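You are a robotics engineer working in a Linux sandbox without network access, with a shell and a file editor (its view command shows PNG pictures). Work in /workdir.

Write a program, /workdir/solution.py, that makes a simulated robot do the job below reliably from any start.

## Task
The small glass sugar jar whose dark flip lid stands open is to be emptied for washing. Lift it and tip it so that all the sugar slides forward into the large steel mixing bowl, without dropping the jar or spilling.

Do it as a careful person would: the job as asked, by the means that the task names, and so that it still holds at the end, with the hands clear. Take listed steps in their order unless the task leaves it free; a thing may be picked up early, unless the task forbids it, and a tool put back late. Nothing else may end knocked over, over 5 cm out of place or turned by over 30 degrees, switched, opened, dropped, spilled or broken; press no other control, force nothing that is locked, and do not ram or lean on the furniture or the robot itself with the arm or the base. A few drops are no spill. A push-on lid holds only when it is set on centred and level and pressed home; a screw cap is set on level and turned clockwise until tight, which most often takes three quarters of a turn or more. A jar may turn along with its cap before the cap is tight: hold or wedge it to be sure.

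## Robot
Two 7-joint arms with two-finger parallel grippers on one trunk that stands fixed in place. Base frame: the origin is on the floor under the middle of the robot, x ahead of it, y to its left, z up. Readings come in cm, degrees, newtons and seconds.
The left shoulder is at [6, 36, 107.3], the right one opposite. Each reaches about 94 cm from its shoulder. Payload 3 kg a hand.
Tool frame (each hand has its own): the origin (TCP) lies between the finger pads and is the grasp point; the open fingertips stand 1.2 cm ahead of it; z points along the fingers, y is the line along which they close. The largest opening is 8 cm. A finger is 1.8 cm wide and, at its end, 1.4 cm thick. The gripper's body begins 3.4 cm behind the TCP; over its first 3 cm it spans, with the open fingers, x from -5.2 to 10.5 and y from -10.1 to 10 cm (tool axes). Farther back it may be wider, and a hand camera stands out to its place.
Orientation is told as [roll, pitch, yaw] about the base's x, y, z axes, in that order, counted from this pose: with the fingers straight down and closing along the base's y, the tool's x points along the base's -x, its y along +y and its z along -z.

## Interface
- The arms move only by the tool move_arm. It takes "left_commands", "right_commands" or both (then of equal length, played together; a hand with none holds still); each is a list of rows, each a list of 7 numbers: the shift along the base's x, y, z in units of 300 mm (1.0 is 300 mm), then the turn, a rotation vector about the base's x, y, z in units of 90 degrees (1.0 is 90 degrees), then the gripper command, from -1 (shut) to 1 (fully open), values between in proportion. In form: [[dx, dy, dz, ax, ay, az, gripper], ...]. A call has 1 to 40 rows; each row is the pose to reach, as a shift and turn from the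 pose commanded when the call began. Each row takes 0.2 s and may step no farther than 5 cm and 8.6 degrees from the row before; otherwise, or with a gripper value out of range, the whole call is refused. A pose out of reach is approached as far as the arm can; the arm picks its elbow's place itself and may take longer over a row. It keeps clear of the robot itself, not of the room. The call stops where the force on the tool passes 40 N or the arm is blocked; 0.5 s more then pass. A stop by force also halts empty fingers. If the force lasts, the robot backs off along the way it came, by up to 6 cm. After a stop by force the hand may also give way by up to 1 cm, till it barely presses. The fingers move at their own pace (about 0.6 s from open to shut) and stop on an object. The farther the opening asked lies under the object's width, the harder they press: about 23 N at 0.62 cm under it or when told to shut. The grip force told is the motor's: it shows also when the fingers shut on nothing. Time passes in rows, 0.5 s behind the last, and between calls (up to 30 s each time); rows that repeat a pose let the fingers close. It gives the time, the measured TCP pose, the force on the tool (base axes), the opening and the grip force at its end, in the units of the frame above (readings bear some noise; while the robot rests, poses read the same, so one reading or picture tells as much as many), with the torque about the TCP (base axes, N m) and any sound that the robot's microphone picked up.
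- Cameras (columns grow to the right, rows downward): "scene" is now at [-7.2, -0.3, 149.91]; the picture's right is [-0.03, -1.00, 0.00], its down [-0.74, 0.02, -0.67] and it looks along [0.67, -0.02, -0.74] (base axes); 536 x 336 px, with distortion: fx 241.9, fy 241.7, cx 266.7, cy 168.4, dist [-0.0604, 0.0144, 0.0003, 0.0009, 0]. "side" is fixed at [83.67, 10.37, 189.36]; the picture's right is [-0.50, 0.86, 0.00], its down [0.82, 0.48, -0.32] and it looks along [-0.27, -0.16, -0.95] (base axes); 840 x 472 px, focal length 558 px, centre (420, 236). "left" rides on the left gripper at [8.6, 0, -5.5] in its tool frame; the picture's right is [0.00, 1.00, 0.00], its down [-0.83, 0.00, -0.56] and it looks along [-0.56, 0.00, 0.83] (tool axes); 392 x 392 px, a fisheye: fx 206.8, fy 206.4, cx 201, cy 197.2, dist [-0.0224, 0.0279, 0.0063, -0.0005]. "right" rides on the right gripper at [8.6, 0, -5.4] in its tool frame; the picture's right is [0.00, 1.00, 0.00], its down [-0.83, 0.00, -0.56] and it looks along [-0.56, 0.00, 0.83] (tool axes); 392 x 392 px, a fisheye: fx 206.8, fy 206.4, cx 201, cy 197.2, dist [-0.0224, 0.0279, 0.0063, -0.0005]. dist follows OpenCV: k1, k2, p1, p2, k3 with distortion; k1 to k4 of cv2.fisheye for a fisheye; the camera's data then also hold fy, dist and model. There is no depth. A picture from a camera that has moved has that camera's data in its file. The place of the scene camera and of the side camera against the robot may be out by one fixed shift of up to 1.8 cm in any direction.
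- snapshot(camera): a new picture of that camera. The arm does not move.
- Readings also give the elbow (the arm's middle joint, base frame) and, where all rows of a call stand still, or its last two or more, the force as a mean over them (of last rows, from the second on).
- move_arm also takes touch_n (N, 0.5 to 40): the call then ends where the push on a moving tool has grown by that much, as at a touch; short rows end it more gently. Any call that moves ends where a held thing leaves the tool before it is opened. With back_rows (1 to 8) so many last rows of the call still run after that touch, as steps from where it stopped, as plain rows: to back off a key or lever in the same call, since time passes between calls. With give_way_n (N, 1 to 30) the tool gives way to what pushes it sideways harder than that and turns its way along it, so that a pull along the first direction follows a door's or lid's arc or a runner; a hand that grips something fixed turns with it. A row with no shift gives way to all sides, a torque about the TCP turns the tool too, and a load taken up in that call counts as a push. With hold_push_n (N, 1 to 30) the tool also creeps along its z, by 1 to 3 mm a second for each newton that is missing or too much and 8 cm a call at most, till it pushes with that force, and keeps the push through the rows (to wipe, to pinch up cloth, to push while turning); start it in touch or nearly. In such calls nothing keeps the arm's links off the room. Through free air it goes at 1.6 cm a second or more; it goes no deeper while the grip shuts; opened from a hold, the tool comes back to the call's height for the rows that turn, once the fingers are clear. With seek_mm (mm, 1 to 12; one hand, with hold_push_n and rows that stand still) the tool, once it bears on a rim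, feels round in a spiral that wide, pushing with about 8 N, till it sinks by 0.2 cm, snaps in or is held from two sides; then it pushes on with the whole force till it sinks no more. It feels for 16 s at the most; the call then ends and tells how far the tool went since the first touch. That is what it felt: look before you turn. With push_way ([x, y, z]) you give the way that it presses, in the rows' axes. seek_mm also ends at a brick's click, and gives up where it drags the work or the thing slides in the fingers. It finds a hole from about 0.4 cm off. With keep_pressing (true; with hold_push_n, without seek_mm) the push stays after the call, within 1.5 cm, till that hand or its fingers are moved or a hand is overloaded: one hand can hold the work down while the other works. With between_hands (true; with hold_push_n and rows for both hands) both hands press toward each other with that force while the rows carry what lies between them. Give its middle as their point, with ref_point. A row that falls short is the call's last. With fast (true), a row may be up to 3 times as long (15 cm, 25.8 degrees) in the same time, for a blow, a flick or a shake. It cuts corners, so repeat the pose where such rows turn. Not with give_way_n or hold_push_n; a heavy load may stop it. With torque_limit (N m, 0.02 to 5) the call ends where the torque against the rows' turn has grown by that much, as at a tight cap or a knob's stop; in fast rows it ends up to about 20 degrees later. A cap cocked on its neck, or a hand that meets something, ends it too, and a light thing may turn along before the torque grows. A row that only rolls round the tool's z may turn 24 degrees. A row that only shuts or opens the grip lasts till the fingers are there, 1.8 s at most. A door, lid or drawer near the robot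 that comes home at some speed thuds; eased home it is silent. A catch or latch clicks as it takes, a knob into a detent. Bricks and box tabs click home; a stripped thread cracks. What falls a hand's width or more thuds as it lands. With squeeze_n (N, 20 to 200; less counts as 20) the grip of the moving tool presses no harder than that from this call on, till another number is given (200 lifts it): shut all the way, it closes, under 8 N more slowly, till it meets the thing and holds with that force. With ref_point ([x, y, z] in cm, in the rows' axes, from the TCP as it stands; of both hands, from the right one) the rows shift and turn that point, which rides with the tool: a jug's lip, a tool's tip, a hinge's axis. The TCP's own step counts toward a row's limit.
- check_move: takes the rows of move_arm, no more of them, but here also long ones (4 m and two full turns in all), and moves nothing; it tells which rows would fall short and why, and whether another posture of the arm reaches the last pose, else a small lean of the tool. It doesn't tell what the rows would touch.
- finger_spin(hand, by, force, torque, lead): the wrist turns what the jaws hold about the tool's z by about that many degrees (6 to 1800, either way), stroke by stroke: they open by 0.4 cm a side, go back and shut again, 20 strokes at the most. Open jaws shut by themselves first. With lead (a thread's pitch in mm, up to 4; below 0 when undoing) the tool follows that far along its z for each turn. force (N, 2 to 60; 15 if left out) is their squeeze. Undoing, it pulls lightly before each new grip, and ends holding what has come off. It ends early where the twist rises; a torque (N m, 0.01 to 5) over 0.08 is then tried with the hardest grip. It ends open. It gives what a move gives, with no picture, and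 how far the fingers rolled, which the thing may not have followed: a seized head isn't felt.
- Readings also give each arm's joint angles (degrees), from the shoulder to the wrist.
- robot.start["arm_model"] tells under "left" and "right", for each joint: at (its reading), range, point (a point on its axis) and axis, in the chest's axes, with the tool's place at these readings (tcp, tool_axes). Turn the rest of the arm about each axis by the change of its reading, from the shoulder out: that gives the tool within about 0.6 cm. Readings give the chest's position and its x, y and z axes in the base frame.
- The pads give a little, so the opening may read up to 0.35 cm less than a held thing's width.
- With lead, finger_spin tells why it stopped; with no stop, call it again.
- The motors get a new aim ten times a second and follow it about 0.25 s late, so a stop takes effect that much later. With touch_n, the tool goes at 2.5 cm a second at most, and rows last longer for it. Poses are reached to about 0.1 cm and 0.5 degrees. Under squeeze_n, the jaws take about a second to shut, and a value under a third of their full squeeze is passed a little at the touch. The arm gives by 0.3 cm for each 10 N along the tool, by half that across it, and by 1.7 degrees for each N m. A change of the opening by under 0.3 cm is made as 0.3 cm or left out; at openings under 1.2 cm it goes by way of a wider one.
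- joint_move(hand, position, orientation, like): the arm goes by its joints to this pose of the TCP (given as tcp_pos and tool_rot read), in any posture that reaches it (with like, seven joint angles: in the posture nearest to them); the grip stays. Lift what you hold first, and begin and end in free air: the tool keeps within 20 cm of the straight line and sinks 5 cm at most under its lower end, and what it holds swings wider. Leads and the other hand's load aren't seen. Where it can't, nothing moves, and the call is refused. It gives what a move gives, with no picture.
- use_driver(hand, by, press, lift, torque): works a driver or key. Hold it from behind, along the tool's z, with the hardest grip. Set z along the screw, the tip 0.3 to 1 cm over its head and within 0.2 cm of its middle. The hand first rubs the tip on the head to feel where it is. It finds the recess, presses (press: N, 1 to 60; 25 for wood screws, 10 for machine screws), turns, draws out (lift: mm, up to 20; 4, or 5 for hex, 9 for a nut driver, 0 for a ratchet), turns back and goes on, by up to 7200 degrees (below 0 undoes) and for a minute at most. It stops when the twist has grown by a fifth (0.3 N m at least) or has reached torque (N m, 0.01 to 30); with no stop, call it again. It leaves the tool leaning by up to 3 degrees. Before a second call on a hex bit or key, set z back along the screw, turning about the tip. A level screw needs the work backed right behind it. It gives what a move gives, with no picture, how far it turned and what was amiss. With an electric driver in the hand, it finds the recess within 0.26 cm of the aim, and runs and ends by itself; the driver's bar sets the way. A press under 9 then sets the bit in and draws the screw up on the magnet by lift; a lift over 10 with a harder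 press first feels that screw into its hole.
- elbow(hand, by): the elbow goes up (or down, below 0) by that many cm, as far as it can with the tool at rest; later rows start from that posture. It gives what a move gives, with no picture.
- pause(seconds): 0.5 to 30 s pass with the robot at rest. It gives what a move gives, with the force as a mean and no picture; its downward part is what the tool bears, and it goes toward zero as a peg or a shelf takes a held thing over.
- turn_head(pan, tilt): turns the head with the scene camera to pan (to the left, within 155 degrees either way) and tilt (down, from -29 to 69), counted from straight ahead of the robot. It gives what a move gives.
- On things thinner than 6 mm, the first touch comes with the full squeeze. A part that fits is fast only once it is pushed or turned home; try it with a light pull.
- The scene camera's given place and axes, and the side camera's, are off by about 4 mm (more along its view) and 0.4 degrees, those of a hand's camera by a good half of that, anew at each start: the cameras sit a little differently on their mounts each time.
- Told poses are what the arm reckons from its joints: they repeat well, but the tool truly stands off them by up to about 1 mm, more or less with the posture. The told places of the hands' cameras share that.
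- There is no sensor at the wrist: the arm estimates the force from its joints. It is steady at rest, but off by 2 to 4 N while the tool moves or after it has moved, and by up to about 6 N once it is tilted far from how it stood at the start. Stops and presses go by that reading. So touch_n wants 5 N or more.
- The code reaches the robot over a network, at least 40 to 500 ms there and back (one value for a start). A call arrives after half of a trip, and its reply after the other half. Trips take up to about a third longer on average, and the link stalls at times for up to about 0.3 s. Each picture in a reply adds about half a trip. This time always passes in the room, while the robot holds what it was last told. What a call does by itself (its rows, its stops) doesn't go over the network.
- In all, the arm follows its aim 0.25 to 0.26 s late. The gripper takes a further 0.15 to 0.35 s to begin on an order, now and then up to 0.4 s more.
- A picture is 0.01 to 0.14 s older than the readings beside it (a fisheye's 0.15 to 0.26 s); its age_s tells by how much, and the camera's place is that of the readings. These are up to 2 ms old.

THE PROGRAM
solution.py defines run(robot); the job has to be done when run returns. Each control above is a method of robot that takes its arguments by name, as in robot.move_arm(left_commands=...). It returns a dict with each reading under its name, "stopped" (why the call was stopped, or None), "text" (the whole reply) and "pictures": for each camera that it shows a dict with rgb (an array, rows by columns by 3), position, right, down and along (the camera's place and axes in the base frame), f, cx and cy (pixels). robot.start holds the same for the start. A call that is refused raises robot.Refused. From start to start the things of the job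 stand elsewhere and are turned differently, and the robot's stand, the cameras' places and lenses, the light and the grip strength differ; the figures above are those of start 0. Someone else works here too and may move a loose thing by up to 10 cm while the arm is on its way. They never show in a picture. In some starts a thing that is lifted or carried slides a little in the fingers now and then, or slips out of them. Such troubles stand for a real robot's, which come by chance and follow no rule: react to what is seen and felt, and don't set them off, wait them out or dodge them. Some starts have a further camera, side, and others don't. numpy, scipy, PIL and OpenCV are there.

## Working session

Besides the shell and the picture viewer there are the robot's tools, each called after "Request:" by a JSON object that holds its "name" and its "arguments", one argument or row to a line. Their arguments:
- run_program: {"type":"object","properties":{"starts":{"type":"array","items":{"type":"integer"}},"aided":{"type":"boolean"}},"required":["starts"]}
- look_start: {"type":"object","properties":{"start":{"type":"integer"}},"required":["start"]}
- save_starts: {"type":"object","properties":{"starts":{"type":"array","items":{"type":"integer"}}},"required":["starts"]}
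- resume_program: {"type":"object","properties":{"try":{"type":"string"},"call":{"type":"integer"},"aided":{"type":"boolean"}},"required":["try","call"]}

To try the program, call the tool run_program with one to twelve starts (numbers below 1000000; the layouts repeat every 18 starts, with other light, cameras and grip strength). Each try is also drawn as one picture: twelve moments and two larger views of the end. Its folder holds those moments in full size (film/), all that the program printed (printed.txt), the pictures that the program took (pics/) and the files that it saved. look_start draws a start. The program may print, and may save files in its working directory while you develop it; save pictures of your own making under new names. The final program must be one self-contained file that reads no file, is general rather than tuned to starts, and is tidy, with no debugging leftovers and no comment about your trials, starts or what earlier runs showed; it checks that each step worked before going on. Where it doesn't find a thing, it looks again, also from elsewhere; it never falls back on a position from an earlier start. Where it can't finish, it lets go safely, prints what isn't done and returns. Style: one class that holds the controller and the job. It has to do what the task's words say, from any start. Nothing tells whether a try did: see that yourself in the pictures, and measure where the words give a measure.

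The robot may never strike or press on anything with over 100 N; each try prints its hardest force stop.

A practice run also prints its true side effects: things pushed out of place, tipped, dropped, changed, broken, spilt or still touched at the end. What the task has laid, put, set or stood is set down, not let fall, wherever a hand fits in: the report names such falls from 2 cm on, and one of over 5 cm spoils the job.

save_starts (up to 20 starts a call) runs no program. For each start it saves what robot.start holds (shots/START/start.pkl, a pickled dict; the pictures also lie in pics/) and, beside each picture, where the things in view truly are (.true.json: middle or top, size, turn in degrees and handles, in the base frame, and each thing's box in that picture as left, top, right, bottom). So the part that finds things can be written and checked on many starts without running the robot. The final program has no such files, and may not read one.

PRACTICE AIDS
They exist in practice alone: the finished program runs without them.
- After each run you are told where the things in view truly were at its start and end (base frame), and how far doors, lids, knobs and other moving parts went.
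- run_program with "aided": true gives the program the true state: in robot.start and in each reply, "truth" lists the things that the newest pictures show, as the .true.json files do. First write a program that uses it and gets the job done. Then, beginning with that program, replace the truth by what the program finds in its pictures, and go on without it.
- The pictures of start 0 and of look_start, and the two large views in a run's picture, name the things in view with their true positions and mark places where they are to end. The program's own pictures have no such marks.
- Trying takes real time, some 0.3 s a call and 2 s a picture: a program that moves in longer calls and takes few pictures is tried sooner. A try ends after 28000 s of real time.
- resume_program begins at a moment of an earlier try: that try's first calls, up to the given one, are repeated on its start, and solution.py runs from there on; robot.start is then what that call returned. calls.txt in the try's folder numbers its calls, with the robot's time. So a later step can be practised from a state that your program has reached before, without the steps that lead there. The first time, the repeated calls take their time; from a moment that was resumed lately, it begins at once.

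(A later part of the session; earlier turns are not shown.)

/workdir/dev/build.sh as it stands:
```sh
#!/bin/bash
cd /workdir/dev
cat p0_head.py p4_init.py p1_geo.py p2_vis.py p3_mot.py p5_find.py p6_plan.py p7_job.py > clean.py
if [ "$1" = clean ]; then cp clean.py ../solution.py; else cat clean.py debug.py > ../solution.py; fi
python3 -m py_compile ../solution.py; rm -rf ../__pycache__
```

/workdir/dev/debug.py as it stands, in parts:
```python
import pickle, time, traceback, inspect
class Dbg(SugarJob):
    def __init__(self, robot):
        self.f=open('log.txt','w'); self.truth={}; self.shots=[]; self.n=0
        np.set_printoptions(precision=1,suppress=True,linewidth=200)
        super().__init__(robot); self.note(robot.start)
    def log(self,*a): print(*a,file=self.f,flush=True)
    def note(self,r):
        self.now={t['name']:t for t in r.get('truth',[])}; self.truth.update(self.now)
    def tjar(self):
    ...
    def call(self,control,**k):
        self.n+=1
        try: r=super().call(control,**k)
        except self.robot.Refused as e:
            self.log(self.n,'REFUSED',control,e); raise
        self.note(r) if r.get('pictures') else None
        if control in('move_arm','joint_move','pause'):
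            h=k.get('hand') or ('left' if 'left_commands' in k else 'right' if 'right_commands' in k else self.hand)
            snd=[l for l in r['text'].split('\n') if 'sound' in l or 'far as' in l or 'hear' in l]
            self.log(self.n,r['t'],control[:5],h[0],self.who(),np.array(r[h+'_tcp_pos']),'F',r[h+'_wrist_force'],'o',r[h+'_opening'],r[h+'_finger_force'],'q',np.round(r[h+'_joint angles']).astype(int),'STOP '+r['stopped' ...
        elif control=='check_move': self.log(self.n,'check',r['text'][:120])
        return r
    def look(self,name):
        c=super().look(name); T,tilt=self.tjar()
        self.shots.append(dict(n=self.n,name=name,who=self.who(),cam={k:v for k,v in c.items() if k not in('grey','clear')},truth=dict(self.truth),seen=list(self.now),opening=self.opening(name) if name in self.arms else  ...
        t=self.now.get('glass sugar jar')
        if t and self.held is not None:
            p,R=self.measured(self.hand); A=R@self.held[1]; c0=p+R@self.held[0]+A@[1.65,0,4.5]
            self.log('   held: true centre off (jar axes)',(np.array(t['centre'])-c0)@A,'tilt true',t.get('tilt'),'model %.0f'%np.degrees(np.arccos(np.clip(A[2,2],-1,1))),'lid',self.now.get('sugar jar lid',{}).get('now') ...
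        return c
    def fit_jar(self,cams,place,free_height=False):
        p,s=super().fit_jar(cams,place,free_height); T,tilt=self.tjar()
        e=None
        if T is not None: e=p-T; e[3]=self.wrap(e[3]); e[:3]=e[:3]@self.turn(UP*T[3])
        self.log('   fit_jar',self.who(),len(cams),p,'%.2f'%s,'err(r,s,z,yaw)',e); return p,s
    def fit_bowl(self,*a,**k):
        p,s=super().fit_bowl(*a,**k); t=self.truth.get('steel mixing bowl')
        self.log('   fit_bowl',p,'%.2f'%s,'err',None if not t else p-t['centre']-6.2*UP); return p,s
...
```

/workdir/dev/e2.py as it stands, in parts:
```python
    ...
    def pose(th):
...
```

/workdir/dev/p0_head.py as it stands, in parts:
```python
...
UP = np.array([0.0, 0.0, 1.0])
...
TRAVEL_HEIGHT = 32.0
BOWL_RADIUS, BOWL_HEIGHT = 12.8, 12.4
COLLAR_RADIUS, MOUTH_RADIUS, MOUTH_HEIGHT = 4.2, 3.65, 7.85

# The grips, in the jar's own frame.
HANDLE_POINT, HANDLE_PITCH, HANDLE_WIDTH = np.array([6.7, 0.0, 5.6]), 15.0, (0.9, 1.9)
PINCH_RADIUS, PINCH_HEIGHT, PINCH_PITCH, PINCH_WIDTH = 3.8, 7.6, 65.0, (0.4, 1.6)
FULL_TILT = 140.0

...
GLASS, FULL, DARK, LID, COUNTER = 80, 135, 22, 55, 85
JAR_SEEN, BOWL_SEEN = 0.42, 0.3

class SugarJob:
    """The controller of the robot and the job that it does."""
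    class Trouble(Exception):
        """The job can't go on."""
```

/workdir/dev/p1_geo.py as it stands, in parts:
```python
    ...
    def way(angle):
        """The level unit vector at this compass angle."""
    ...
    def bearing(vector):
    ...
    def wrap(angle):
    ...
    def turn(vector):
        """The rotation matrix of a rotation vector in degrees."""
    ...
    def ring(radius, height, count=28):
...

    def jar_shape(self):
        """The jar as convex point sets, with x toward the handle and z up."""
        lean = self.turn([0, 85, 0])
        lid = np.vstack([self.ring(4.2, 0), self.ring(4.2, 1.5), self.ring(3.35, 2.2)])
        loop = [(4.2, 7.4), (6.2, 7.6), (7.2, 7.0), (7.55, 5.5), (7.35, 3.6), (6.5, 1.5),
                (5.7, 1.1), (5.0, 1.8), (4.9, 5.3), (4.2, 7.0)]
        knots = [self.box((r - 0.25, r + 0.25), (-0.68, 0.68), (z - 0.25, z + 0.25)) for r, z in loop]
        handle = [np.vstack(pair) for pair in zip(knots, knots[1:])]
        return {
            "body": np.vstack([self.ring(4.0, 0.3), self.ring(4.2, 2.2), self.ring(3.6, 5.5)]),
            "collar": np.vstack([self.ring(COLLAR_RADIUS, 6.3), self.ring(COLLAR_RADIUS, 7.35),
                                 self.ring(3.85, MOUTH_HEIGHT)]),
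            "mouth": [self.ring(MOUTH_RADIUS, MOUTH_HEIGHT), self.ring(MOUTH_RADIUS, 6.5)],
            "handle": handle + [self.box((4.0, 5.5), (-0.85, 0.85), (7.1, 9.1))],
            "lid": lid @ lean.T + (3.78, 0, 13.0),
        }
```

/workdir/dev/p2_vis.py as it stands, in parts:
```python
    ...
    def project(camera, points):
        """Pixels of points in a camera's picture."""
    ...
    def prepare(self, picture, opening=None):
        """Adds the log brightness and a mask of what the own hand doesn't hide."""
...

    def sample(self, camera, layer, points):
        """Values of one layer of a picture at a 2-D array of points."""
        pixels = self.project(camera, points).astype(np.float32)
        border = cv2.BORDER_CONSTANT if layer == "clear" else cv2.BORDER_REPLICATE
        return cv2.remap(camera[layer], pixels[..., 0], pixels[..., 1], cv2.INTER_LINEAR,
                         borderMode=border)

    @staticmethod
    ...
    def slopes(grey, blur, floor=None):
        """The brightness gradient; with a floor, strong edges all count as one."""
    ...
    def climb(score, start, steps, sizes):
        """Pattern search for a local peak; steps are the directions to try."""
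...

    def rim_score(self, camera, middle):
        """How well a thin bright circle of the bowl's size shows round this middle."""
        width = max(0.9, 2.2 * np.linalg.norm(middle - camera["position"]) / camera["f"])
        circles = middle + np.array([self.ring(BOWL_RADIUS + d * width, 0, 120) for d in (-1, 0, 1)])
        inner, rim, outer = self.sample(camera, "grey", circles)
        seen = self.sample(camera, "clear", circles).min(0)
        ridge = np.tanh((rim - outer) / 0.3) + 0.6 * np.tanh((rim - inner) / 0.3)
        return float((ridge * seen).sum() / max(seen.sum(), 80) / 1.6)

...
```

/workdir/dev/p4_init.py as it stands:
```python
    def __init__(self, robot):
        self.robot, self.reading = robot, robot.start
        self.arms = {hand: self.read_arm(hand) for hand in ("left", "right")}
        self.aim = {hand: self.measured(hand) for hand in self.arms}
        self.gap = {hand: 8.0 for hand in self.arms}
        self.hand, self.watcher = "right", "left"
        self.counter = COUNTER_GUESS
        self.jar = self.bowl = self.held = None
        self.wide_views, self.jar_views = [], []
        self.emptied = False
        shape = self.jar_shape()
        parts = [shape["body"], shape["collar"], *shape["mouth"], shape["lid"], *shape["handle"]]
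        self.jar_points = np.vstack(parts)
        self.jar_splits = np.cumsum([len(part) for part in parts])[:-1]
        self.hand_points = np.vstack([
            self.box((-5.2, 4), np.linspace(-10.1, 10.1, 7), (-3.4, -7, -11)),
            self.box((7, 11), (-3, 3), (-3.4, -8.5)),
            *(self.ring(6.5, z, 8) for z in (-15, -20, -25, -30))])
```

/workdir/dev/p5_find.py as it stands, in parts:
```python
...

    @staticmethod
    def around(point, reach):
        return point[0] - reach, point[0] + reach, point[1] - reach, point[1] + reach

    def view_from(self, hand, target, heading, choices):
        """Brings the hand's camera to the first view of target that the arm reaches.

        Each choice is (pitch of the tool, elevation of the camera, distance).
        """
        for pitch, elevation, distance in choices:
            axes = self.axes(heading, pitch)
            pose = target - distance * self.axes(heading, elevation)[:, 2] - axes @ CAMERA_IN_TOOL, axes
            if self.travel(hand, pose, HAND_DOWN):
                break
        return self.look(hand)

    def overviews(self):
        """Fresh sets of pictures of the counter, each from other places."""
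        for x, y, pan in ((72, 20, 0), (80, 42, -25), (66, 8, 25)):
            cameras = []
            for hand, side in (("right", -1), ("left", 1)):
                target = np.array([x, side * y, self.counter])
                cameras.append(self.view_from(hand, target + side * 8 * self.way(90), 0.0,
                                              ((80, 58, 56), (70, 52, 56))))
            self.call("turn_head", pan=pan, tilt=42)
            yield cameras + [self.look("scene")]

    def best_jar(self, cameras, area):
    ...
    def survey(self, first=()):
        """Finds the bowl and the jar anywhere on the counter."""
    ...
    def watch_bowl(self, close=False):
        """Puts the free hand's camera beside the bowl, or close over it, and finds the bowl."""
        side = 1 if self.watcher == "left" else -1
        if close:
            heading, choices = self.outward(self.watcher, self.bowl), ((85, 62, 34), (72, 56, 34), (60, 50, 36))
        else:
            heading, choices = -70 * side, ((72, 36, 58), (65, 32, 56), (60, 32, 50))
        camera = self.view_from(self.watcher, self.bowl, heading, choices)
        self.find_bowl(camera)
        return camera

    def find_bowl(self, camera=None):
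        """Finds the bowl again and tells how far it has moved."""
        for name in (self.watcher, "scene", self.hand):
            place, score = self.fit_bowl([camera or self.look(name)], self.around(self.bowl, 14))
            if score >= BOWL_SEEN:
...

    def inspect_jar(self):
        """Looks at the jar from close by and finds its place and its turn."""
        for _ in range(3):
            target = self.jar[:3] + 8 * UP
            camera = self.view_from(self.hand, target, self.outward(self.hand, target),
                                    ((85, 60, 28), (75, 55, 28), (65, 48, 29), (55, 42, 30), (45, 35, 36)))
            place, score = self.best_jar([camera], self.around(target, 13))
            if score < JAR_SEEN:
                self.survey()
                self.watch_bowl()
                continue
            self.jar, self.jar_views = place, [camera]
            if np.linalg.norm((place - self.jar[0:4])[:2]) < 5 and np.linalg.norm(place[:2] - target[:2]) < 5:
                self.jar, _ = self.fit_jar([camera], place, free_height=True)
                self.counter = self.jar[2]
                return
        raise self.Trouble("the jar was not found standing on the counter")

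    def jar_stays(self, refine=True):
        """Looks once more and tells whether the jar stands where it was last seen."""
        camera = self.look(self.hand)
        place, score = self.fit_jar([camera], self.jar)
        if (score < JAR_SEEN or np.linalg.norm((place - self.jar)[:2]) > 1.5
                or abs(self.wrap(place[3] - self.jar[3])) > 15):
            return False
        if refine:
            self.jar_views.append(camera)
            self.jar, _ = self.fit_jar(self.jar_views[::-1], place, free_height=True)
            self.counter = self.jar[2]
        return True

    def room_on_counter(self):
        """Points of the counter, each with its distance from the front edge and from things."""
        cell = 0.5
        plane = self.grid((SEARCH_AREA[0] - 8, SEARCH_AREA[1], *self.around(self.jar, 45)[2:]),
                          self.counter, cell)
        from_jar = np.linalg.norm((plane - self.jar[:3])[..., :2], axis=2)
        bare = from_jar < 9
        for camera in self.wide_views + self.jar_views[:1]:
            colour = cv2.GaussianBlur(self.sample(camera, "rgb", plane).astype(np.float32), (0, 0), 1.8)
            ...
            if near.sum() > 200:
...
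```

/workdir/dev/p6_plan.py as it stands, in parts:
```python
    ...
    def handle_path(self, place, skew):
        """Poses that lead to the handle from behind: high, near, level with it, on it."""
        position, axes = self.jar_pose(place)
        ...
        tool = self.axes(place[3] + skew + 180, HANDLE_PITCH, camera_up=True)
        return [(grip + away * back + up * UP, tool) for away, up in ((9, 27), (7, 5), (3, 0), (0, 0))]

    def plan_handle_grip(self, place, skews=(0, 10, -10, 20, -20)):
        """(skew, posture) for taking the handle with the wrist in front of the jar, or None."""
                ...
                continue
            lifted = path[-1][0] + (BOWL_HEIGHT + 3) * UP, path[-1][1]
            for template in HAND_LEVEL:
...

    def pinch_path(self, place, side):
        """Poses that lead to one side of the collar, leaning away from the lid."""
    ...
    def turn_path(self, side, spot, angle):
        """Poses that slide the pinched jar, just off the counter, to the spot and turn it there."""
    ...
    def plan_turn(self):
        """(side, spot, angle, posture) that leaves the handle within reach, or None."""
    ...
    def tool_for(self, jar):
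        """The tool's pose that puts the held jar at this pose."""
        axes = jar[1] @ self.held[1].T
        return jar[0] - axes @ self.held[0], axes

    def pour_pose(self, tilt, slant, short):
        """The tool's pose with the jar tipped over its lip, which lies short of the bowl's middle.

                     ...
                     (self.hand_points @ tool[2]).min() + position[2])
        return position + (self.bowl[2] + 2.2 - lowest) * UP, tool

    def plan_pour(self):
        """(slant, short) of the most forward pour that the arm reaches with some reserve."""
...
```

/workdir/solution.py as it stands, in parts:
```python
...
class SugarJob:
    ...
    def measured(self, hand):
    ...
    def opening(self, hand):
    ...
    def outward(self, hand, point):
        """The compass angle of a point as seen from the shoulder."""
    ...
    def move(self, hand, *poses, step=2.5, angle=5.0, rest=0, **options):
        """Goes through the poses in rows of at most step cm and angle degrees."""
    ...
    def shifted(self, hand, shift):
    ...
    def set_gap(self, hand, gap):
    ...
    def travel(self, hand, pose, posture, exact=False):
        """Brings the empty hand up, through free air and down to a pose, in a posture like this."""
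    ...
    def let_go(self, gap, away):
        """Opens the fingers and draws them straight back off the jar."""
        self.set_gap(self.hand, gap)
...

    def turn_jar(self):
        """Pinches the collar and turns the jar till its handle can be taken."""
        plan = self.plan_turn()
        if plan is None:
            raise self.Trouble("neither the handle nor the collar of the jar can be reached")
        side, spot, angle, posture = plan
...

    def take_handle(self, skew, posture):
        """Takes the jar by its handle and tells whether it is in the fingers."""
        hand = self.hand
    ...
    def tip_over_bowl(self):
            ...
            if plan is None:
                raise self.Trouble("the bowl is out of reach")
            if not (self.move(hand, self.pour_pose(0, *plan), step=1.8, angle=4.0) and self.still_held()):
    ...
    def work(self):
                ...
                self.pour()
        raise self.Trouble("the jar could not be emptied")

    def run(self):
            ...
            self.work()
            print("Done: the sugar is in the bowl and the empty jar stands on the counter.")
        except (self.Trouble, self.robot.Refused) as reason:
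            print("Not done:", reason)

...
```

```bash
cd /workdir/dev; python3 - <<'E'
import re
def sub(f,a,b,n=1):
    s=open(f).read(); assert s.count(a)>=1,(f,a); open(f,'w').write(s.replace(a,b) if n==0 else s.replace(a,b,n))
sub('p0_head.py','BOWL_RADIUS, BOWL_HEIGHT = 12.8, 12.4','BOWL_RADIUS, BOWL_HEIGHT = 12.8, 12.0')
sub('p0_head.py','COLLAR_RADIUS, MOUTH_RADIUS, MOUTH_HEIGHT = 4.2, 3.65, 7.85','COLLAR_RADIUS, MOUTH_RADIUS, MOUTH_HEIGHT = 4.2, 3.65, 7.85\nLID_MIDDLE, LID_ANGLE = np.array([3.78, 0.0, 13.0]), 85.0')
sub('p0_head.py','''# The grips, in the jar's own frame.
HANDLE_POINT, HANDLE_PITCH, HANDLE_WIDTH = np.array([6.7, 0.0, 5.6]), 15.0, (0.9, 1.9)''','''# The grips, in the jar's own frame. The handle is held by its inner bar with the
# fingertips against the glass, so that the jar can't pivot between the pads.
HANDLE_POINT, HANDLE_PITCH, HANDLE_WIDTH = np.array([5.5, 0.0, 4.6]), 15.0, (0.9, 2.1)''')
sub('p0_head.py','JAR_SEEN, BOWL_SEEN = 0.42, 0.3','JAR_SEEN, LID_SEEN, BOWL_SEEN = 0.48, 0.5, 0.36')
sub('p1_geo.py','''        lean = self.turn([0, 85, 0])
''','')
sub('p1_geo.py','"lid": lid @ lean.T + (3.78, 0, 13.0),','"lid": self.on_lid(lid),')
sub('p1_geo.py','''    def jar_shape(self):''','''    def on_lid(self, points):
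        """Points given in the frame of the open lid, in the jar's frame."""
        return points @ self.turn([0, LID_ANGLE, 0]).T + LID_MIDDLE

    def in_hand(self, slip):
        """The jar's pose in the tool's frame after a slip of (nod, slide down, swing)."""
        axes = self.axes(180, HANDLE_PITCH, camera_up=True).T @ self.turn([0, -slip[0], slip[2]])
        return -axes @ (HANDLE_POINT + slip[1] * UP), axes

    def jar_shape(self):''')
sub('p2_vis.py','''    def sample(self, camera, layer, points):
        """Values of one layer of a picture at a 2-D array of points."""
        pixels = self.project(camera, points).astype(np.float32)
        border = cv2.BORDER_CONSTANT if layer == "clear" else cv2.BORDER_REPLICATE
        return cv2.remap(camera[layer], pixels[..., 0], pixels[..., 1], cv2.INTER_LINEAR,
                         borderMode=border)
''','''    @staticmethod
    def read(camera, layer, pixels):
        """Values of one layer of a picture at a 2-D array of pixels."""
        border = cv2.BORDER_CONSTANT if layer == "clear" else cv2.BORDER_REPLICATE
        return cv2.remap(camera[layer], pixels.astype(np.float32), None, cv2.INTER_LINEAR,
                         borderMode=border)

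    def sample(self, camera, layer, points):
        return self.read(camera, layer, self.project(camera, points))

    def trace(self, camera, loop):
        """The pixels of a closed loop of points, and the outward normal at each."""
        pixels = self.project(camera, loop)
        normals = (np.roll(pixels, -1, 0) - np.roll(pixels, 1, 0))[:, ::-1] * (1, -1)
        normals *= np.sign(np.vdot(normals, pixels - pixels.mean(0)))
        return pixels, normals / (np.linalg.norm(normals, axis=1, keepdims=True) + 1e-9)
''')
s=open('p2_vis.py').read()
a=s.index('    def rim_score'); b=s.index('    def fit_bowl')
s=s[:a]+'''    def fit_slip(self, camera):
        """How the jar has slipped in the fingers, from the outline of its lid, and the score."""
        tool, outline = self.measured(self.hand), self.on_lid(self.ring(3.9, 1.7, 72))
        camera = dict(camera, coarse=self.slopes(camera["grey"], 4.0, 0.04),
                      fine=self.slopes(camera["grey"], 1.5, 0.04))

        def score(slip, layer="fine"):
            position, axes = self.in_hand(slip)
            pixels, normals = self.trace(camera, (outline @ axes.T + position) @ tool[1].T + tool[0])
            slope, seen = (self.read(camera, name, pixels[None])[0] for name in (layer, "clear"))
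            across, along = ((slope * way).sum(1) for way in (normals, normals[:, ::-1] * (1, -1)))
            return float(np.dot(abs(across) - abs(along), seen) / max(seen.sum(), 30))

        slips = itertools.product(np.r_[-6:12:1.5, 12:60:3], np.arange(-1, 3.1, 0.5), range(-10, 11, 5))
        slips = sorted(slips, key=lambda slip: -score(slip, "coarse"))[:6]
        steps = [(3, 0, 0), (0, 0.6, 0), (0, 0, 6), (3, 0.6, 0)]
        return max((self.climb(score, slip, steps, (0.4, 0.2, 0.1)) for slip in slips),
                   key=lambda fit: fit[1])

    def rim_score(self, camera, middle):
        """How well a thin bright circle of the bowl's size shows round this middle."""
        pixels, normals = self.trace(camera, middle + self.ring(BOWL_RADIUS, 0, 120))
        width = max(2.4, 0.9 * camera["f"] / np.linalg.norm(middle - camera["position"]))
        circles = np.array([pixels + side * width * normals for side in (-1, 0, 1)])
        inner, rim, outer = self.read(camera, "grey", circles)
        seen = self.read(camera, "clear", circles).min(0)
        ridge = np.tanh((rim - outer) / 0.15) + 0.6 * np.tanh((rim - inner) / 0.15)
        return float((ridge * seen).sum() / max(seen.sum(), 80) / 1.6)

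'''+s[b:]
open('p2_vis.py','w').write(s)

s=open('p5_find.py').read()
a=s.index('    def inspect_jar'); b=s.index('    def room_on_counter')
s=s[:a]+'''    def inspect_jar(self):
        """Looks at the jar from close by and finds its place and its turn."""
        for _ in range(4):
            target = self.jar[:3] + 8 * UP
            camera = self.view_from(self.hand, target, self.outward(self.hand, target),
                                    ((85, 60, 28), (75, 55, 28), (65, 48, 29), (55, 42, 30), (45, 35, 36)))
            place, score = self.best_jar([camera], self.around(target, 13))
            if score < JAR_SEEN:
                self.survey()
                self.watch_bowl()
                continue
            self.jar, self.jar_views = place, [camera]
            if np.linalg.norm(place[:2] - target[:2]) < 5:
                return
        raise self.Trouble("the jar was not found standing on the counter")

    def jar_stays(self):
        """Tells from one more picture whether the jar stands as it did, and refines its place."""
        camera = self.look(self.hand)
        place, score = self.fit_jar([camera], self.jar)
        shift, sight = (place - self.jar)[:3], self.jar[:3] + 8 * UP - camera["position"]
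        across = np.linalg.norm(np.cross(shift, sight)) / np.linalg.norm(sight)
        if (score < JAR_SEEN or across > 1.5 or np.linalg.norm(shift) > 2.8
                or abs(self.wrap(place[3] - self.jar[3])) > 20):
            return False
        self.jar_views.append(camera)
        self.jar, _ = self.fit_jar(self.jar_views[::-1], place, free_height=True)
        self.counter = self.jar[2]
        return True

'''+s[b:]
s=s.replace("((72, 36, 58), (65, 32, 56), (60, 32, 50))","((76, 42, 58), (72, 36, 58), (65, 32, 56), (60, 32, 50))")
open('p5_find.py','w').write(s)

sub('p6_plan.py','"""Poses that lead to the handle from behind: high, near, level with it, on it."""','"""Poses that lead to the handle from behind: high, near, just behind it, on it."""')
sub('p6_plan.py','((9, 27), (7, 5), (3, 0), (0, 0))','((10, 28), (8.5, 6), (4.5, 0), (0, 0))')
sub('p6_plan.py','skews=(0, 10, -10, 20, -20)','skews=(0, 10, -10)')
sub('p6_plan.py','(BOWL_HEIGHT + 3) * UP','(BOWL_HEIGHT + 4) * UP')
sub('p6_plan.py','''        axes = jar[1] @ self.held[1].T
        return jar[0] - axes @ self.held[0], axes''','''        position, axes = self.in_hand(self.slip)
        tool = jar[1] @ axes.T
        return jar[0] - tool @ position, tool''')
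sub('p6_plan.py','self.bowl[2] + 2.2 - lowest','self.bowl[2] + 2.8 - lowest')
sub('p4_init.py','self.jar = self.bowl = self.held = None','self.jar = self.bowl = None\n        self.slip = np.zeros(3)')
E
cat > p7_job.py <<'E'

    # --------------------------------------------------------------------- job

    def gripping(self, width):
        return width[0] < self.opening(self.hand) < width[1]

    def feel_down(self, pose):
        """Lowers the held jar to a little under this pose, or till the counter bears it."""
        for _ in range(2):
            self.move(self.hand, (pose[0] - 0.8 * UP, pose[1]), step=0.3, touch_n=7)
            if self.aim[self.hand][0][2] < pose[0][2] + 0.4:
                return

    def let_go(self, gap):
        """Opens the fingers and draws them straight back off the jar."""
        self.set_gap(self.hand, gap)
        position, axes = self.aim[self.hand]
        self.move(self.hand, (position - 8 * axes[:, 2], axes), step=1.5)

    def turn_jar(self):
        """Pinches the collar and turns the jar till its handle can be taken."""
        hand, plan = self.hand, self.plan_turn()
        if plan is None:
            raise self.Trouble("neither the handle nor the collar of the jar can be reached")
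        side, spot, angle, posture = plan
        self.gap[hand] = 3.0
        if not (self.travel(hand, self.pinch_path(self.jar, side)[0], posture, exact=True)
                and self.jar_stays()
                and self.move(hand, self.pinch_path(self.jar, side)[1]) and self.jar_stays()):
            return
        _, near, pinch = self.pinch_path(self.jar, side)
        if self.move(hand, near) and self.move(hand, pinch, step=0.6, touch_n=8):
            self.set_gap(hand, 0.0)
        if self.gripping(PINCH_WIDTH):
            lift, shift, *turn = self.turn_path(side, np.r_[spot[:2], self.counter], angle)
            if self.move(hand, lift, step=0.4) and self.move(hand, shift, step=1.5):
                self.move(hand, *turn)
            position, axes = self.aim[hand]
            if self.gripping(PINCH_WIDTH):
                self.feel_down((np.r_[position[:2], pinch[0][2]], axes))
            yaw = self.bearing(axes[:, 2])
            self.jar = np.r_[(position - PINCH_RADIUS * self.way(yaw + 90 * side))[:2], self.counter, yaw]
        self.let_go(3.0)

    def holds_jar(self):
        """Measures how the jar sits in the fingers and tells whether it is held well."""
        slip, score = self.fit_slip(self.look(self.hand))
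        if score >= LID_SEEN:
            self.slip = slip
        return score >= LID_SEEN and self.gripping(HANDLE_WIDTH) and slip[0] < MOST_NOD

    def take_handle(self, skew, posture):
        """Takes the jar by its handle and tells whether it is in the fingers."""
        hand = self.hand
        self.gap[hand] = 4.5
        if not (self.travel(hand, self.handle_path(self.jar, skew)[0], posture, exact=True)
                and self.jar_stays()
                and self.move(hand, self.handle_path(self.jar, skew)[1]) and self.jar_stays()):
            return False
        _, _, entry, grip = self.handle_path(self.jar, skew)
        if not self.move(hand, (entry[0] + 2.5 * UP, entry[1]), step=1.5):
            return False
        if not self.move(hand, entry, step=0.4, touch_n=7):
            self.move(hand, self.shifted(hand, 0.4 * UP))
        grip_at = np.r_[grip[0][:2], self.aim[hand][0][2]]
        back = self.way(self.jar[3] + skew)
        if (grip_at[2] < grip[0][2] + 1.5
                and self.move(hand, (grip_at + 1.2 * back, grip[1]), step=0.5, touch_n=10)):
            self.set_gap(hand, 2.3)
            if self.move(hand, (grip_at - 0.5 * back, grip[1]), step=0.4, touch_n=12):
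                self.set_gap(hand, 0.0)
                if self.holds_jar():
                    return True
        self.let_go(4.5)
        return False

    def carry(self, *poses, step=1.8, angle=4.0):
        """Moves the held jar and tells whether it got there, still well held."""
        arrived = self.move(self.hand, *poses, step=step, angle=angle)
        return self.holds_jar() and arrived

    def tip(self, plan, goal, angle=5.0):
        """Tips the held jar over the bowl, from the tilt that it has to the goal."""
        axes = self.aim[self.hand][1] @ self.in_hand(self.slip)[1]
        tilt = np.degrees(np.arccos(np.clip(axes[2, 2], -1, 1)))
        tilts = np.linspace(tilt, goal, int(abs(goal - tilt) / angle) + 2)[1:]
        return self.carry(*(self.pour_pose(t, *plan) for t in tilts), step=2.5, angle=angle + 1)

    def empty_over_bowl(self):
        """Brings the held jar over the bowl, tips it till it is empty and rights it again."""
        for _ in range(4):
            self.find_bowl()
            plan = self.plan_pour()
            if plan is None:
                raise self.Trouble("the bowl is out of reach")
            if not self.carry(self.pour_pose(0, *plan)):
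                return
            if self.find_bowl() > 1.5:
                continue
            try:
                if not self.tip(plan, 40):
                    return
                if self.find_bowl() > 2:
                    continue
                if self.tip(plan, 80, angle=3.0) and self.tip(plan, FULL_TILT, angle=2.5):
                    self.call("pause", seconds=2.0)
                    self.emptied = True
                return
            finally:
                self.tip(plan, 0)

    def put_back(self, home, way_up):
        """Stands the jar where it was taken from and lets go of it."""
        hand = self.hand
        lower = [pose for pose in way_up[::-1] if pose[0][2] < self.aim[hand][0][2] + 6]
        if self.aim[hand][0][2] > home[0][2] + 6:
            self.carry(lower[0])
        yaw = self.bearing(-home[1][:, 2])
        toe = np.array([-FOOT_RADIUS, 0, 0]) - HANDLE_POINT
        anchor = home[0] + self.turn(UP * yaw) @ toe
        arc = [(anchor - self.turn(UP * yaw) @ self.turn([0, -nod, 0]) @ (toe - self.sag * UP), home[1])
               for nod in np.linspace(max(self.slip[0] - self.first_slip[0], 0), 0, 5)]
        if self.aim[hand][0][2] > arc[0][0][2] + 1.5:
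            self.move(hand, (arc[0][0] + 1.5 * UP, home[1]), step=1.5, angle=4.0)
        self.move(hand, *arc, step=0.4, touch_n=12)
        self.feel_down(arc[-1])
        self.let_go(4.5)

    @property
    def sag(self):
        return max(self.slip[1] - self.first_slip[1], 0)

    def pour(self):
        """Lifts the held jar, empties it into the bowl and puts it back."""
        home, self.first_slip = self.aim[self.hand], self.slip
        from_bowl = (self.jar[:3] - self.bowl) * (1, 1, 0)
        away = from_bowl * max(0, (BOWL_RADIUS + 7) / np.linalg.norm(from_bowl) - 1)
        way_up = [(home[0] + 2 * UP, home[1]), (home[0] + away + (BOWL_HEIGHT + 4) * UP, home[1])]
        try:
            if self.carry(way_up[0], step=0.5) and self.carry(way_up[1], step=1.5):
                self.empty_over_bowl()
        finally:
            self.put_back(home, way_up)

    def work(self):
        start = self.robot.start["pictures"]
        cameras = [self.prepare(start[hand], self.opening(hand)) for hand in ("right", "left")]
        self.survey([cameras + [self.prepare(start["scene"])]])
        if self.jar[1] > self.bowl[1]:
            self.hand, self.watcher = "left", "right"
        self.watch_bowl(close=True)
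        self.watch_bowl()
        for _ in range(8):
            self.inspect_jar()
            if self.emptied:
                self.watch_bowl(close=True)
                return
            self.find_bowl()
            plan = self.plan_handle_grip(self.jar)
            if plan is None:
                self.turn_jar()
            elif self.take_handle(*plan):
                self.pour()
        raise self.Trouble("the jar could not be emptied")

    def run(self):
        try:
            self.work()
            print("Done: the sugar is in the bowl and the empty jar stands on the counter.")
        except (self.Trouble, self.robot.Refused) as reason:
            print("Not done:", reason)


def run(robot):
    SugarJob(robot).run()
E
python3 - <<'E'
def sub(f,a,b):
    s=open(f).read(); assert a in s,(f,a); open(f,'w').write(s.replace(a,b,1))
sub('p0_head.py','FULL_TILT = 140.0','MOST_NOD, FULL_TILT = 30.0, 140.0')
sub('p0_head.py','COLLAR_RADIUS, MOUTH_RADIUS, MOUTH_HEIGHT = 4.2, 3.65, 7.85','FOOT_RADIUS, COLLAR_RADIUS, MOUTH_RADIUS, MOUTH_HEIGHT = 3.6, 4.2, 3.65, 7.85')
s=open('debug.py').read()
a=s.index("        t=self.now.get('glass sugar jar')\n        if t and self.held"); b=s.index("    def fit_jar")
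s=s[:a]+'''        return c
    def fit_slip(self,cam):
        r=super().fit_slip(cam); t=self.truth.get('glass sugar jar'); p,R=self.measured(self.hand); q,B=self.in_hand(r[0]); A=R@B
        self.log('   ## slip',r[0],'%.2f'%r[1],'open',self.opening(self.hand),*(('true-model centre',(np.array(t['centre'])-(p+R@q+A@[1.65,0,4.5]))@A,'tilt true',t.get('tilt'),'model %.0f'%np.degrees(np.arccos(np.clip(A[2,2],-1,1))),'lid',self.truth.get('sugar jar lid',{}).get('now'),'' if 'glass sugar jar' in self.now else 'OLD') if t else ()))
        return r
'''+s[b:]
s=s.replace("held=self.held","slip=self.slip")
s=s.replace("        self.n+=1\n","        self.n+=1\n        if WEAK and control=='move_arm': k['squeeze_n']=20\n").replace("class Dbg(","WEAK=False\nclass Dbg(")
open('debug.py','w').write(s)
E
./build.sh; sed -i 's/^WEAK=False/WEAK=True/' ../solution.py; python3 t_far.py "range(18)" 2>&1 | cut -c1-170
```

```text
0 bowl [-0.3 -0.2 -0.7] 0.52 0.9:0.83 0.5:0.76 2.6:0.68 | jar [-0.6 -0.5 24. ] 0.66/0.64/0.57 ; [ -0.4  -0.6 -40. ] 0.68/0.62/0.59 ; [ -0.6  -0.5 -99. ] 0.55/0.48/0.46 3s
1 bowl [ 0.1 -0.1  0.2] 0.55 0.5:0.80 0.5:0.75 1.4:0.72 | jar [ 0.3 -0.5 -1. ] 0.64/0.63/0.60 ; [  0.5  -0.4 136. ] 0.34/0.61/0.53 ; [  0.1  -0.5 162. ] 0.34/0.61/0.49 4s
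2 bowl [ 0.4 -0.  -0.6] 0.54 0.5:0.82 0.9:0.89 2.4:0.79 | jar [ 0.3 -0.4  0. ] 0.77/0.81/0.76 ; [  0.5  -0.4 -63. ] 0.66/0.66/0.64 ; [ 0.5 -0.3 37. ] 0.69/0.62/0.55 4s
3 bowl [ 0.1  0.  -0.6] 0.51 0.6:0.87 0.5:0.83 1.6:0.81 | jar [-0.1 -0.3  1. ] 0.82/0.78/0.76 ; [ 0.1 -0.3 39. ] 0.71/0.57/0.67 ; [ -0.   -0.3 -27. ] 0.69/0.70/0.58 4s
4 bowl [ 0.  -0.2 -0.4] 0.57 0.5:0.78 0.5:0.84 1.9:0.74 | jar [ 0.6 -0.5 -1. ] 0.66/0.58/0.64 ; [  0.7  -0.5 125. ] 0.63/0.64/0.57 ; [ 0.7 -0.5 65. ] 0.57/0.62/0.57 4s
5 bowl [ 0.6 -0.4 -0.2] 0.45 1.2:0.61 0.6:0.77 1.1:0.79 | jar [-0.4 -0.1  3. ] 0.72/0.74/0.64 ; [ -0.4  -0.2 -72. ] 0.57/0.61/0.52 ; [-0.3 -0.  59. ] 0.65/0.52/0.63 4s
6 bowl [-0.2 -0.4  0. ] 0.60 0.4:0.81 0.6:0.80 1.5:0.74 | jar [ 0.2  0.  -1. ] 0.70/0.79/0.74 ; [ 0.3  0.  71. ] 0.56/0.69/0.70 ; [  0.3   0.  161. ] 0.51/0.55/0.69 4s
7 bowl [ 0.4  0.2 -0.4] 0.69 0.5:0.83 0.9:0.92 1.1:0.78 | jar [ 0.1 -0.   1. ] 0.74/0.74/0.76 ; [   0.2   -0.2 -169. ] 0.44/0.34/0.42 ; [  0.1  -0.1 -78. ] 0.45/0.27/0.36
8 bowl [ 0.2  0.2 -0.4] 0.64 0.6:0.93 0.4:0.91 1.9:0.79 | jar [ 0.6 -0.1 -1. ] 0.83/0.77/0.74 ; [ 0.5 -0.1  1. ] 0.82/0.65/0.56 ; [ 0.7 -0.2 44. ] 0.70/0.57/0.70 4s
9 bowl [ 0.2 -0.6 -0.6] 0.53 0.7:0.83 1.0:0.89 1.4:0.68 | jar [ 0.2 -0.4 -1. ] 0.70/0.79/0.73 ; [ 0.2 -0.5 67. ] 0.58/0.69/0.67 ; [  0.2  -0.5 122. ] 0.54/0.70/0.71 4s
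10 bowl [ 0.  -0.3 -0.2] 0.72 0.4:0.79 0.6:0.87 0.9:0.73 | jar [0.6 0.  2. ] 0.74/0.71/0.77 ; [   0.6   -0.1 -163. ] 0.54/0.39/0.49 ; [  0.6  -0.  -65. ] 0.59/0.33/0.43 4
11 bowl [-0.4 -0.2 -0.4] 0.48 0.6:0.87 0.6:0.80 2.0:0.74 | jar [-0.1 -0.1  1. ] 0.67/0.76/0.73 ; [-0.2 -0.1 74. ] 0.46/0.69/0.64 ; [  -0.1   -0.1 -160. ] 0.45/0.54/0.62 4
12 bowl [-0.2  0.3 -0.4] 0.63 0.5:0.77 0.5:0.94 1.1:0.62 | jar [ 0.1 -0.4  0. ] 0.58/0.72/0.68 ; [-0.  -0.4 -1. ] 0.58/0.72/0.68 ; [  1.3   0.  128. ] 0.18/0.43/0.40 4s
13 bowl [-0.2 -0.1 -0.7] 0.43 0.6:0.77 0.4:0.67 1.7:0.81 | jar [ 0. -0. -1.] 0.71/0.25/0.75 ; [-0.  0.  0.] 0.71/0.77/0.75 ; [  0.   0. 157.] 0.41/0.42/0.29 4s
14 bowl [-0.4 -0.1  0. ] 0.62 0.6:0.89 0.4:0.86 2.5:0.82 | jar [0.3 0.2 0. ] 0.79/0.77/0.75 ; [  0.3   0.1 -55. ] 0.69/0.67/0.61 ; [ 0.3  0.2 60. ] 0.67/0.60/0.55 4s
15 bowl [ 0.2  0.  -0.6] 0.58 0.4:0.82 0.4:0.75 1.1:0.65 | jar [ 0.3 -0.6 -1. ] 0.58/0.70/0.67 ; [ 0.4 -0.6  0. ] 0.58/0.29/0.67 ; [  0.1  -0.5 162. ] 0.34/0.36/0.37 4s
16 bowl [ 0.5 -0.1 -0.4] 0.54 1.0:0.61 0.4:0.90 0.9:0.79 | jar [-0.4  0.2  0. ] 0.76/0.79/0.74 ; [-0.4  0.3 65. ] 0.55/0.69/0.66 ; [ -0.2   0.2 105. ] 0.51/0.65/0.68 4s
17 bowl [-0.4 -0.1  0.1] 0.54 0.8:0.90 0.5:0.79 2.1:0.68 | jar [ 0.3  0.  -3. ] 0.69/0.68/0.32 ; [  0.4   0.1 156. ] 0.31/0.65/0.42 ; [  0.2   0.2 108. ] 0.28/0.62/0.39 3
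```

Request:
{"name": "run_program", "arguments": {
  "starts": [0,4,7,12],
  "aided": true
}}

```text
start 0: the program ran to its end; ended at 143 s after 77 calls; force stops 0; side effects: none; picture: runs/009_start0/film.png
truly, at the start (base frame, cm): glass sugar jar middle [85.9, -16.3, 84.5], turned 6.0 degrees; steel mixing bowl middle [75.0, 17.2, 86.2], turned -2.0 degrees
truly, at the end (base frame, cm): glass sugar jar middle [77.3, -20.6, 84.5], turned -105.0 degrees; steel mixing bowl middle [75.0, 17.2, 86.2], turned -2.0 degrees; sugar jar lid middle [76.4, -24.0, 92.9], turned to 84.5 degrees (shut 0.0, open 85.0); induction plate heat dial middle [96.4, -31.0, 83.7], turned to 210.0 degrees (shut 210.0, open 0.0); garlic bulb middle [93.5, -3.5, 82.6], turned -70.0 degrees; tomato middle [95.2, 3.8, 82.6]; ginger root middle [93.5, -48.0, 81.1], turned -10.0 degrees
truly, parts that move: sugar jar lid turns from 0 (shut) to 85 (open) degrees: 85 at the start, 84.4 to 85 on the way, 84.5 at the end; induction plate heat dial turns from 210 (shut) to 0 (open) degrees: 210 at the start, 210 to 210 on the way, 210 at the end; dial turns from 0 (shut) to 355 (open) degrees: 0 at the start, 0 to 0 on the way, 0 at the end; pepper mill's head turns from 0 (shut) to 360 (open) degrees: 0 at the start, 0 to 0 on the way, 0 at the end; left pan cupboard door turns from 0 (shut) to 108 (open) degrees: 0 at the start, 0 to 0 on the way, 0 at the end; top drawer slides from 0 (shut) to 475 (open) mm: 0 at the start, 0 to 0 on the way, 0 at the end; kitchen scale tare button slides from 0 (shut) to 2 (open) mm: -0 at the start, -0 to -0 on the way, -0 at the end
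Done: the sugar is in the bowl and the empty jar stands on the counter.

start 4: the program ran to its end; ended at 95 s after 57 calls; force stops 0; side effects: none; picture: runs/009_start4/film.png
truly, at the start (base frame, cm): glass sugar jar middle [91.5, -35.8, 84.5], turned -114.0 degrees; steel mixing bowl middle [78.9, 14.2, 86.2], turned -89.0 degrees
truly, at the end (base frame, cm): glass sugar jar middle [91.8, -35.7, 84.5], turned -115.0 degrees; steel mixing bowl middle [78.9, 14.2, 86.2], turned -89.0 degrees; sugar jar lid middle [90.2, -38.9, 92.9], turned to 84.5 degrees (shut 0.0, open 85.0); induction plate heat dial middle [101.4, -36.0, 83.7], turned to 210.0 degrees (shut 210.0, open 0.0); ginger root middle [98.5, -53.0, 81.1], turned -10.0 degrees; dial middle [100.0, -61.0, 84.8], turned to 0.0 degrees (shut 0.0, open 355.0); garlic bulb middle [98.5, -8.5, 82.6], turned -70.0 degrees; wok middle [121.7, -32.8, 93.1], turned -82.0 degrees; kitchen timer middle [100.0, -61.0, 81.7], turned -100.0 degrees; pepper mill's head middle [110.0, -65.0, 94.7], turned to 0.0 degrees (shut 0.0, open 360.0); induction plate middle [119.0, -28.0, 83.2], turned -90.0 degrees; tomato middle [100.2, -1.2, 82.6]
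truly, parts that move: sugar jar lid turns from 0 (shut) to 85 (open) degrees: 85 at the start, 84.4 to 85 on the way, 84.5 at the end; induction plate heat dial turns from 210 (shut) to 0 (open) degrees: 210 at the start, 210 to 210 on the way, 210 at the end; dial turns from 0 (shut) to 355 (open) degrees: 0 at the start, 0 to 0 on the way, 0 at the end; pepper mill's head turns from 0 (shut) to 360 (open) degrees: 0 at the start, 0 to 0 on the way, 0 at the end; rice cooker heat dial turns from 210 (shut) to 0 (open) degrees: 210 at the start, 210 to 210 on the way, 210 at the end; top drawer slides from 0 (shut) to 475 (open) mm: 0 at the start, 0 to 0 on the way, 0 at the end; kitchen scale tare button slides from 0 (shut) to 2 (open) mm: -0 at the start, -0 to -0 on the way, -0 at the end
Done: the sugar is in the bowl and the empty jar stands on the counter.

start 7: the program ran to its end; ended at 107 s after 56 calls; force stops 0; side effects: none; picture: runs/009_start7/film.png
truly, at the start (base frame, cm): glass sugar jar middle [69.3, -20.6, 84.5], turned 142.0 degrees; steel mixing bowl middle [77.0, 8.0, 86.2], turned -90.0 degrees; sugar jar lid middle [66.5, -18.4, 92.9], turned to 85.0 degrees (shut 0.0, open 85.0)
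truly, at the end (base frame, cm): glass sugar jar middle [69.9, -21.0, 84.5], turned 143.0 degrees; steel mixing bowl middle [77.0, 8.0, 86.2], turned -90.0 degrees; sugar jar lid middle [67.0, -18.8, 92.9], turned to 84.5 degrees (shut 0.0, open 85.0); garlic bulb middle [93.5, -13.5, 82.6], turned -70.0 degrees; tomato middle [95.2, -6.2, 82.6]; induction plate heat dial middle [96.4, -41.0, 83.7], turned to 210.0 degrees (shut 210.0, open 0.0); tomato middle [95.6, 3.7, 82.6]; kitchen scale tare button middle [97.8, 11.4, 81.9], slid to -0.0 (shut 0.0, open 0.2)
truly, parts that move: sugar jar lid turns from 0 (shut) to 85 (open) degrees: 85 at the start, 84.4 to 85 on the way, 84.5 at the end; kitchen scale tare button slides from 0 (shut) to 2 (open) mm: -0 at the start, -0 to -0 on the way, -0 at the end; induction plate heat dial turns from 210 (shut) to 0 (open) degrees: 210 at the start, 210 to 210 on the way, 210 at the end; top drawer slides from 0 (shut) to 475 (open) mm: 0 at the start, 0 to 0 on the way, 0 at the end; left pan cupboard door turns from 0 (shut) to 108 (open) degrees: 0 at the start, 0 to 0 on the way, 0 at the end
Done: the sugar is in the bowl and the empty jar stands on the counter.

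start 12: the program ran to its end; ended at 130 s after 72 calls; force stops 0; side effects: none; picture: runs/009_start12/film.png
truly, at the start (base frame, cm): glass sugar jar middle [79.6, -32.9, 84.5], turned 167.0 degrees; steel mixing bowl middle [67.8, 20.3, 86.2], turned -180.0 degrees; sugar jar lid middle [76.1, -32.1, 92.9], turned to 85.0 degrees (shut 0.0, open 85.0)
truly, at the end (base frame, cm): glass sugar jar middle [80.2, -32.8, 84.5], turned 169.0 degrees; steel mixing bowl middle [67.8, 20.3, 86.2], turned -180.0 degrees; sugar jar lid middle [76.7, -32.2, 92.9], turned to 84.5 degrees (shut 0.0, open 85.0); induction plate heat dial middle [91.4, -36.0, 83.7], turned to 210.0 degrees (shut 210.0, open 0.0); ginger root middle [88.5, -53.0, 81.1], turned -10.0 degrees; garlic bulb middle [88.5, -8.5, 82.6], turned -70.0 degrees; dial middle [90.0, -61.0, 84.8], turned to 0.0 degrees (shut 0.0, open 355.0); wok middle [111.7, -32.8, 93.1], turned -82.0 degrees; kitchen timer middle [90.0, -61.0, 81.7], turned -100.0 degrees; induction plate middle [109.0, -28.0, 83.2], turned -90.0 degrees; pepper mill's head middle [100.0, -65.0, 94.7], turned to 0.0 degrees (shut 0.0, open 360.0); tomato middle [90.2, -1.2, 82.6]
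truly, parts that move: sugar jar lid turns from 0 (shut) to 85 (open) degrees: 85 at the start, 84.5 to 85 on the way, 84.5 at the end; induction plate heat dial turns from 210 (shut) to 0 (open) degrees: 210 at the start, 210 to 210 on the way, 210 at the end; dial turns from 0 (shut) to 355 (open) degrees: 0 at the start, 0 to 0 on the way, 0 at the end; pepper mill's head turns from 0 (shut) to 360 (open) degrees: 0 at the start, 0 to 0 on the way, 0 at the end; left pan cupboard door turns from 0 (shut) to 108 (open) degrees: 0 at the start, 0 to 0 on the way, 0 at the end; kitchen scale tare button slides from 0 (shut) to 2 (open) mm: -0 at the start, -0 to -0 on the way, -0 at the end; top drawer slides from 0 (shut) to 475 (open) mm: 0 at the start, 0 to 0 on the way, 0 at the end
Done: the sugar is in the bowl and the empty jar stands on the counter.
```

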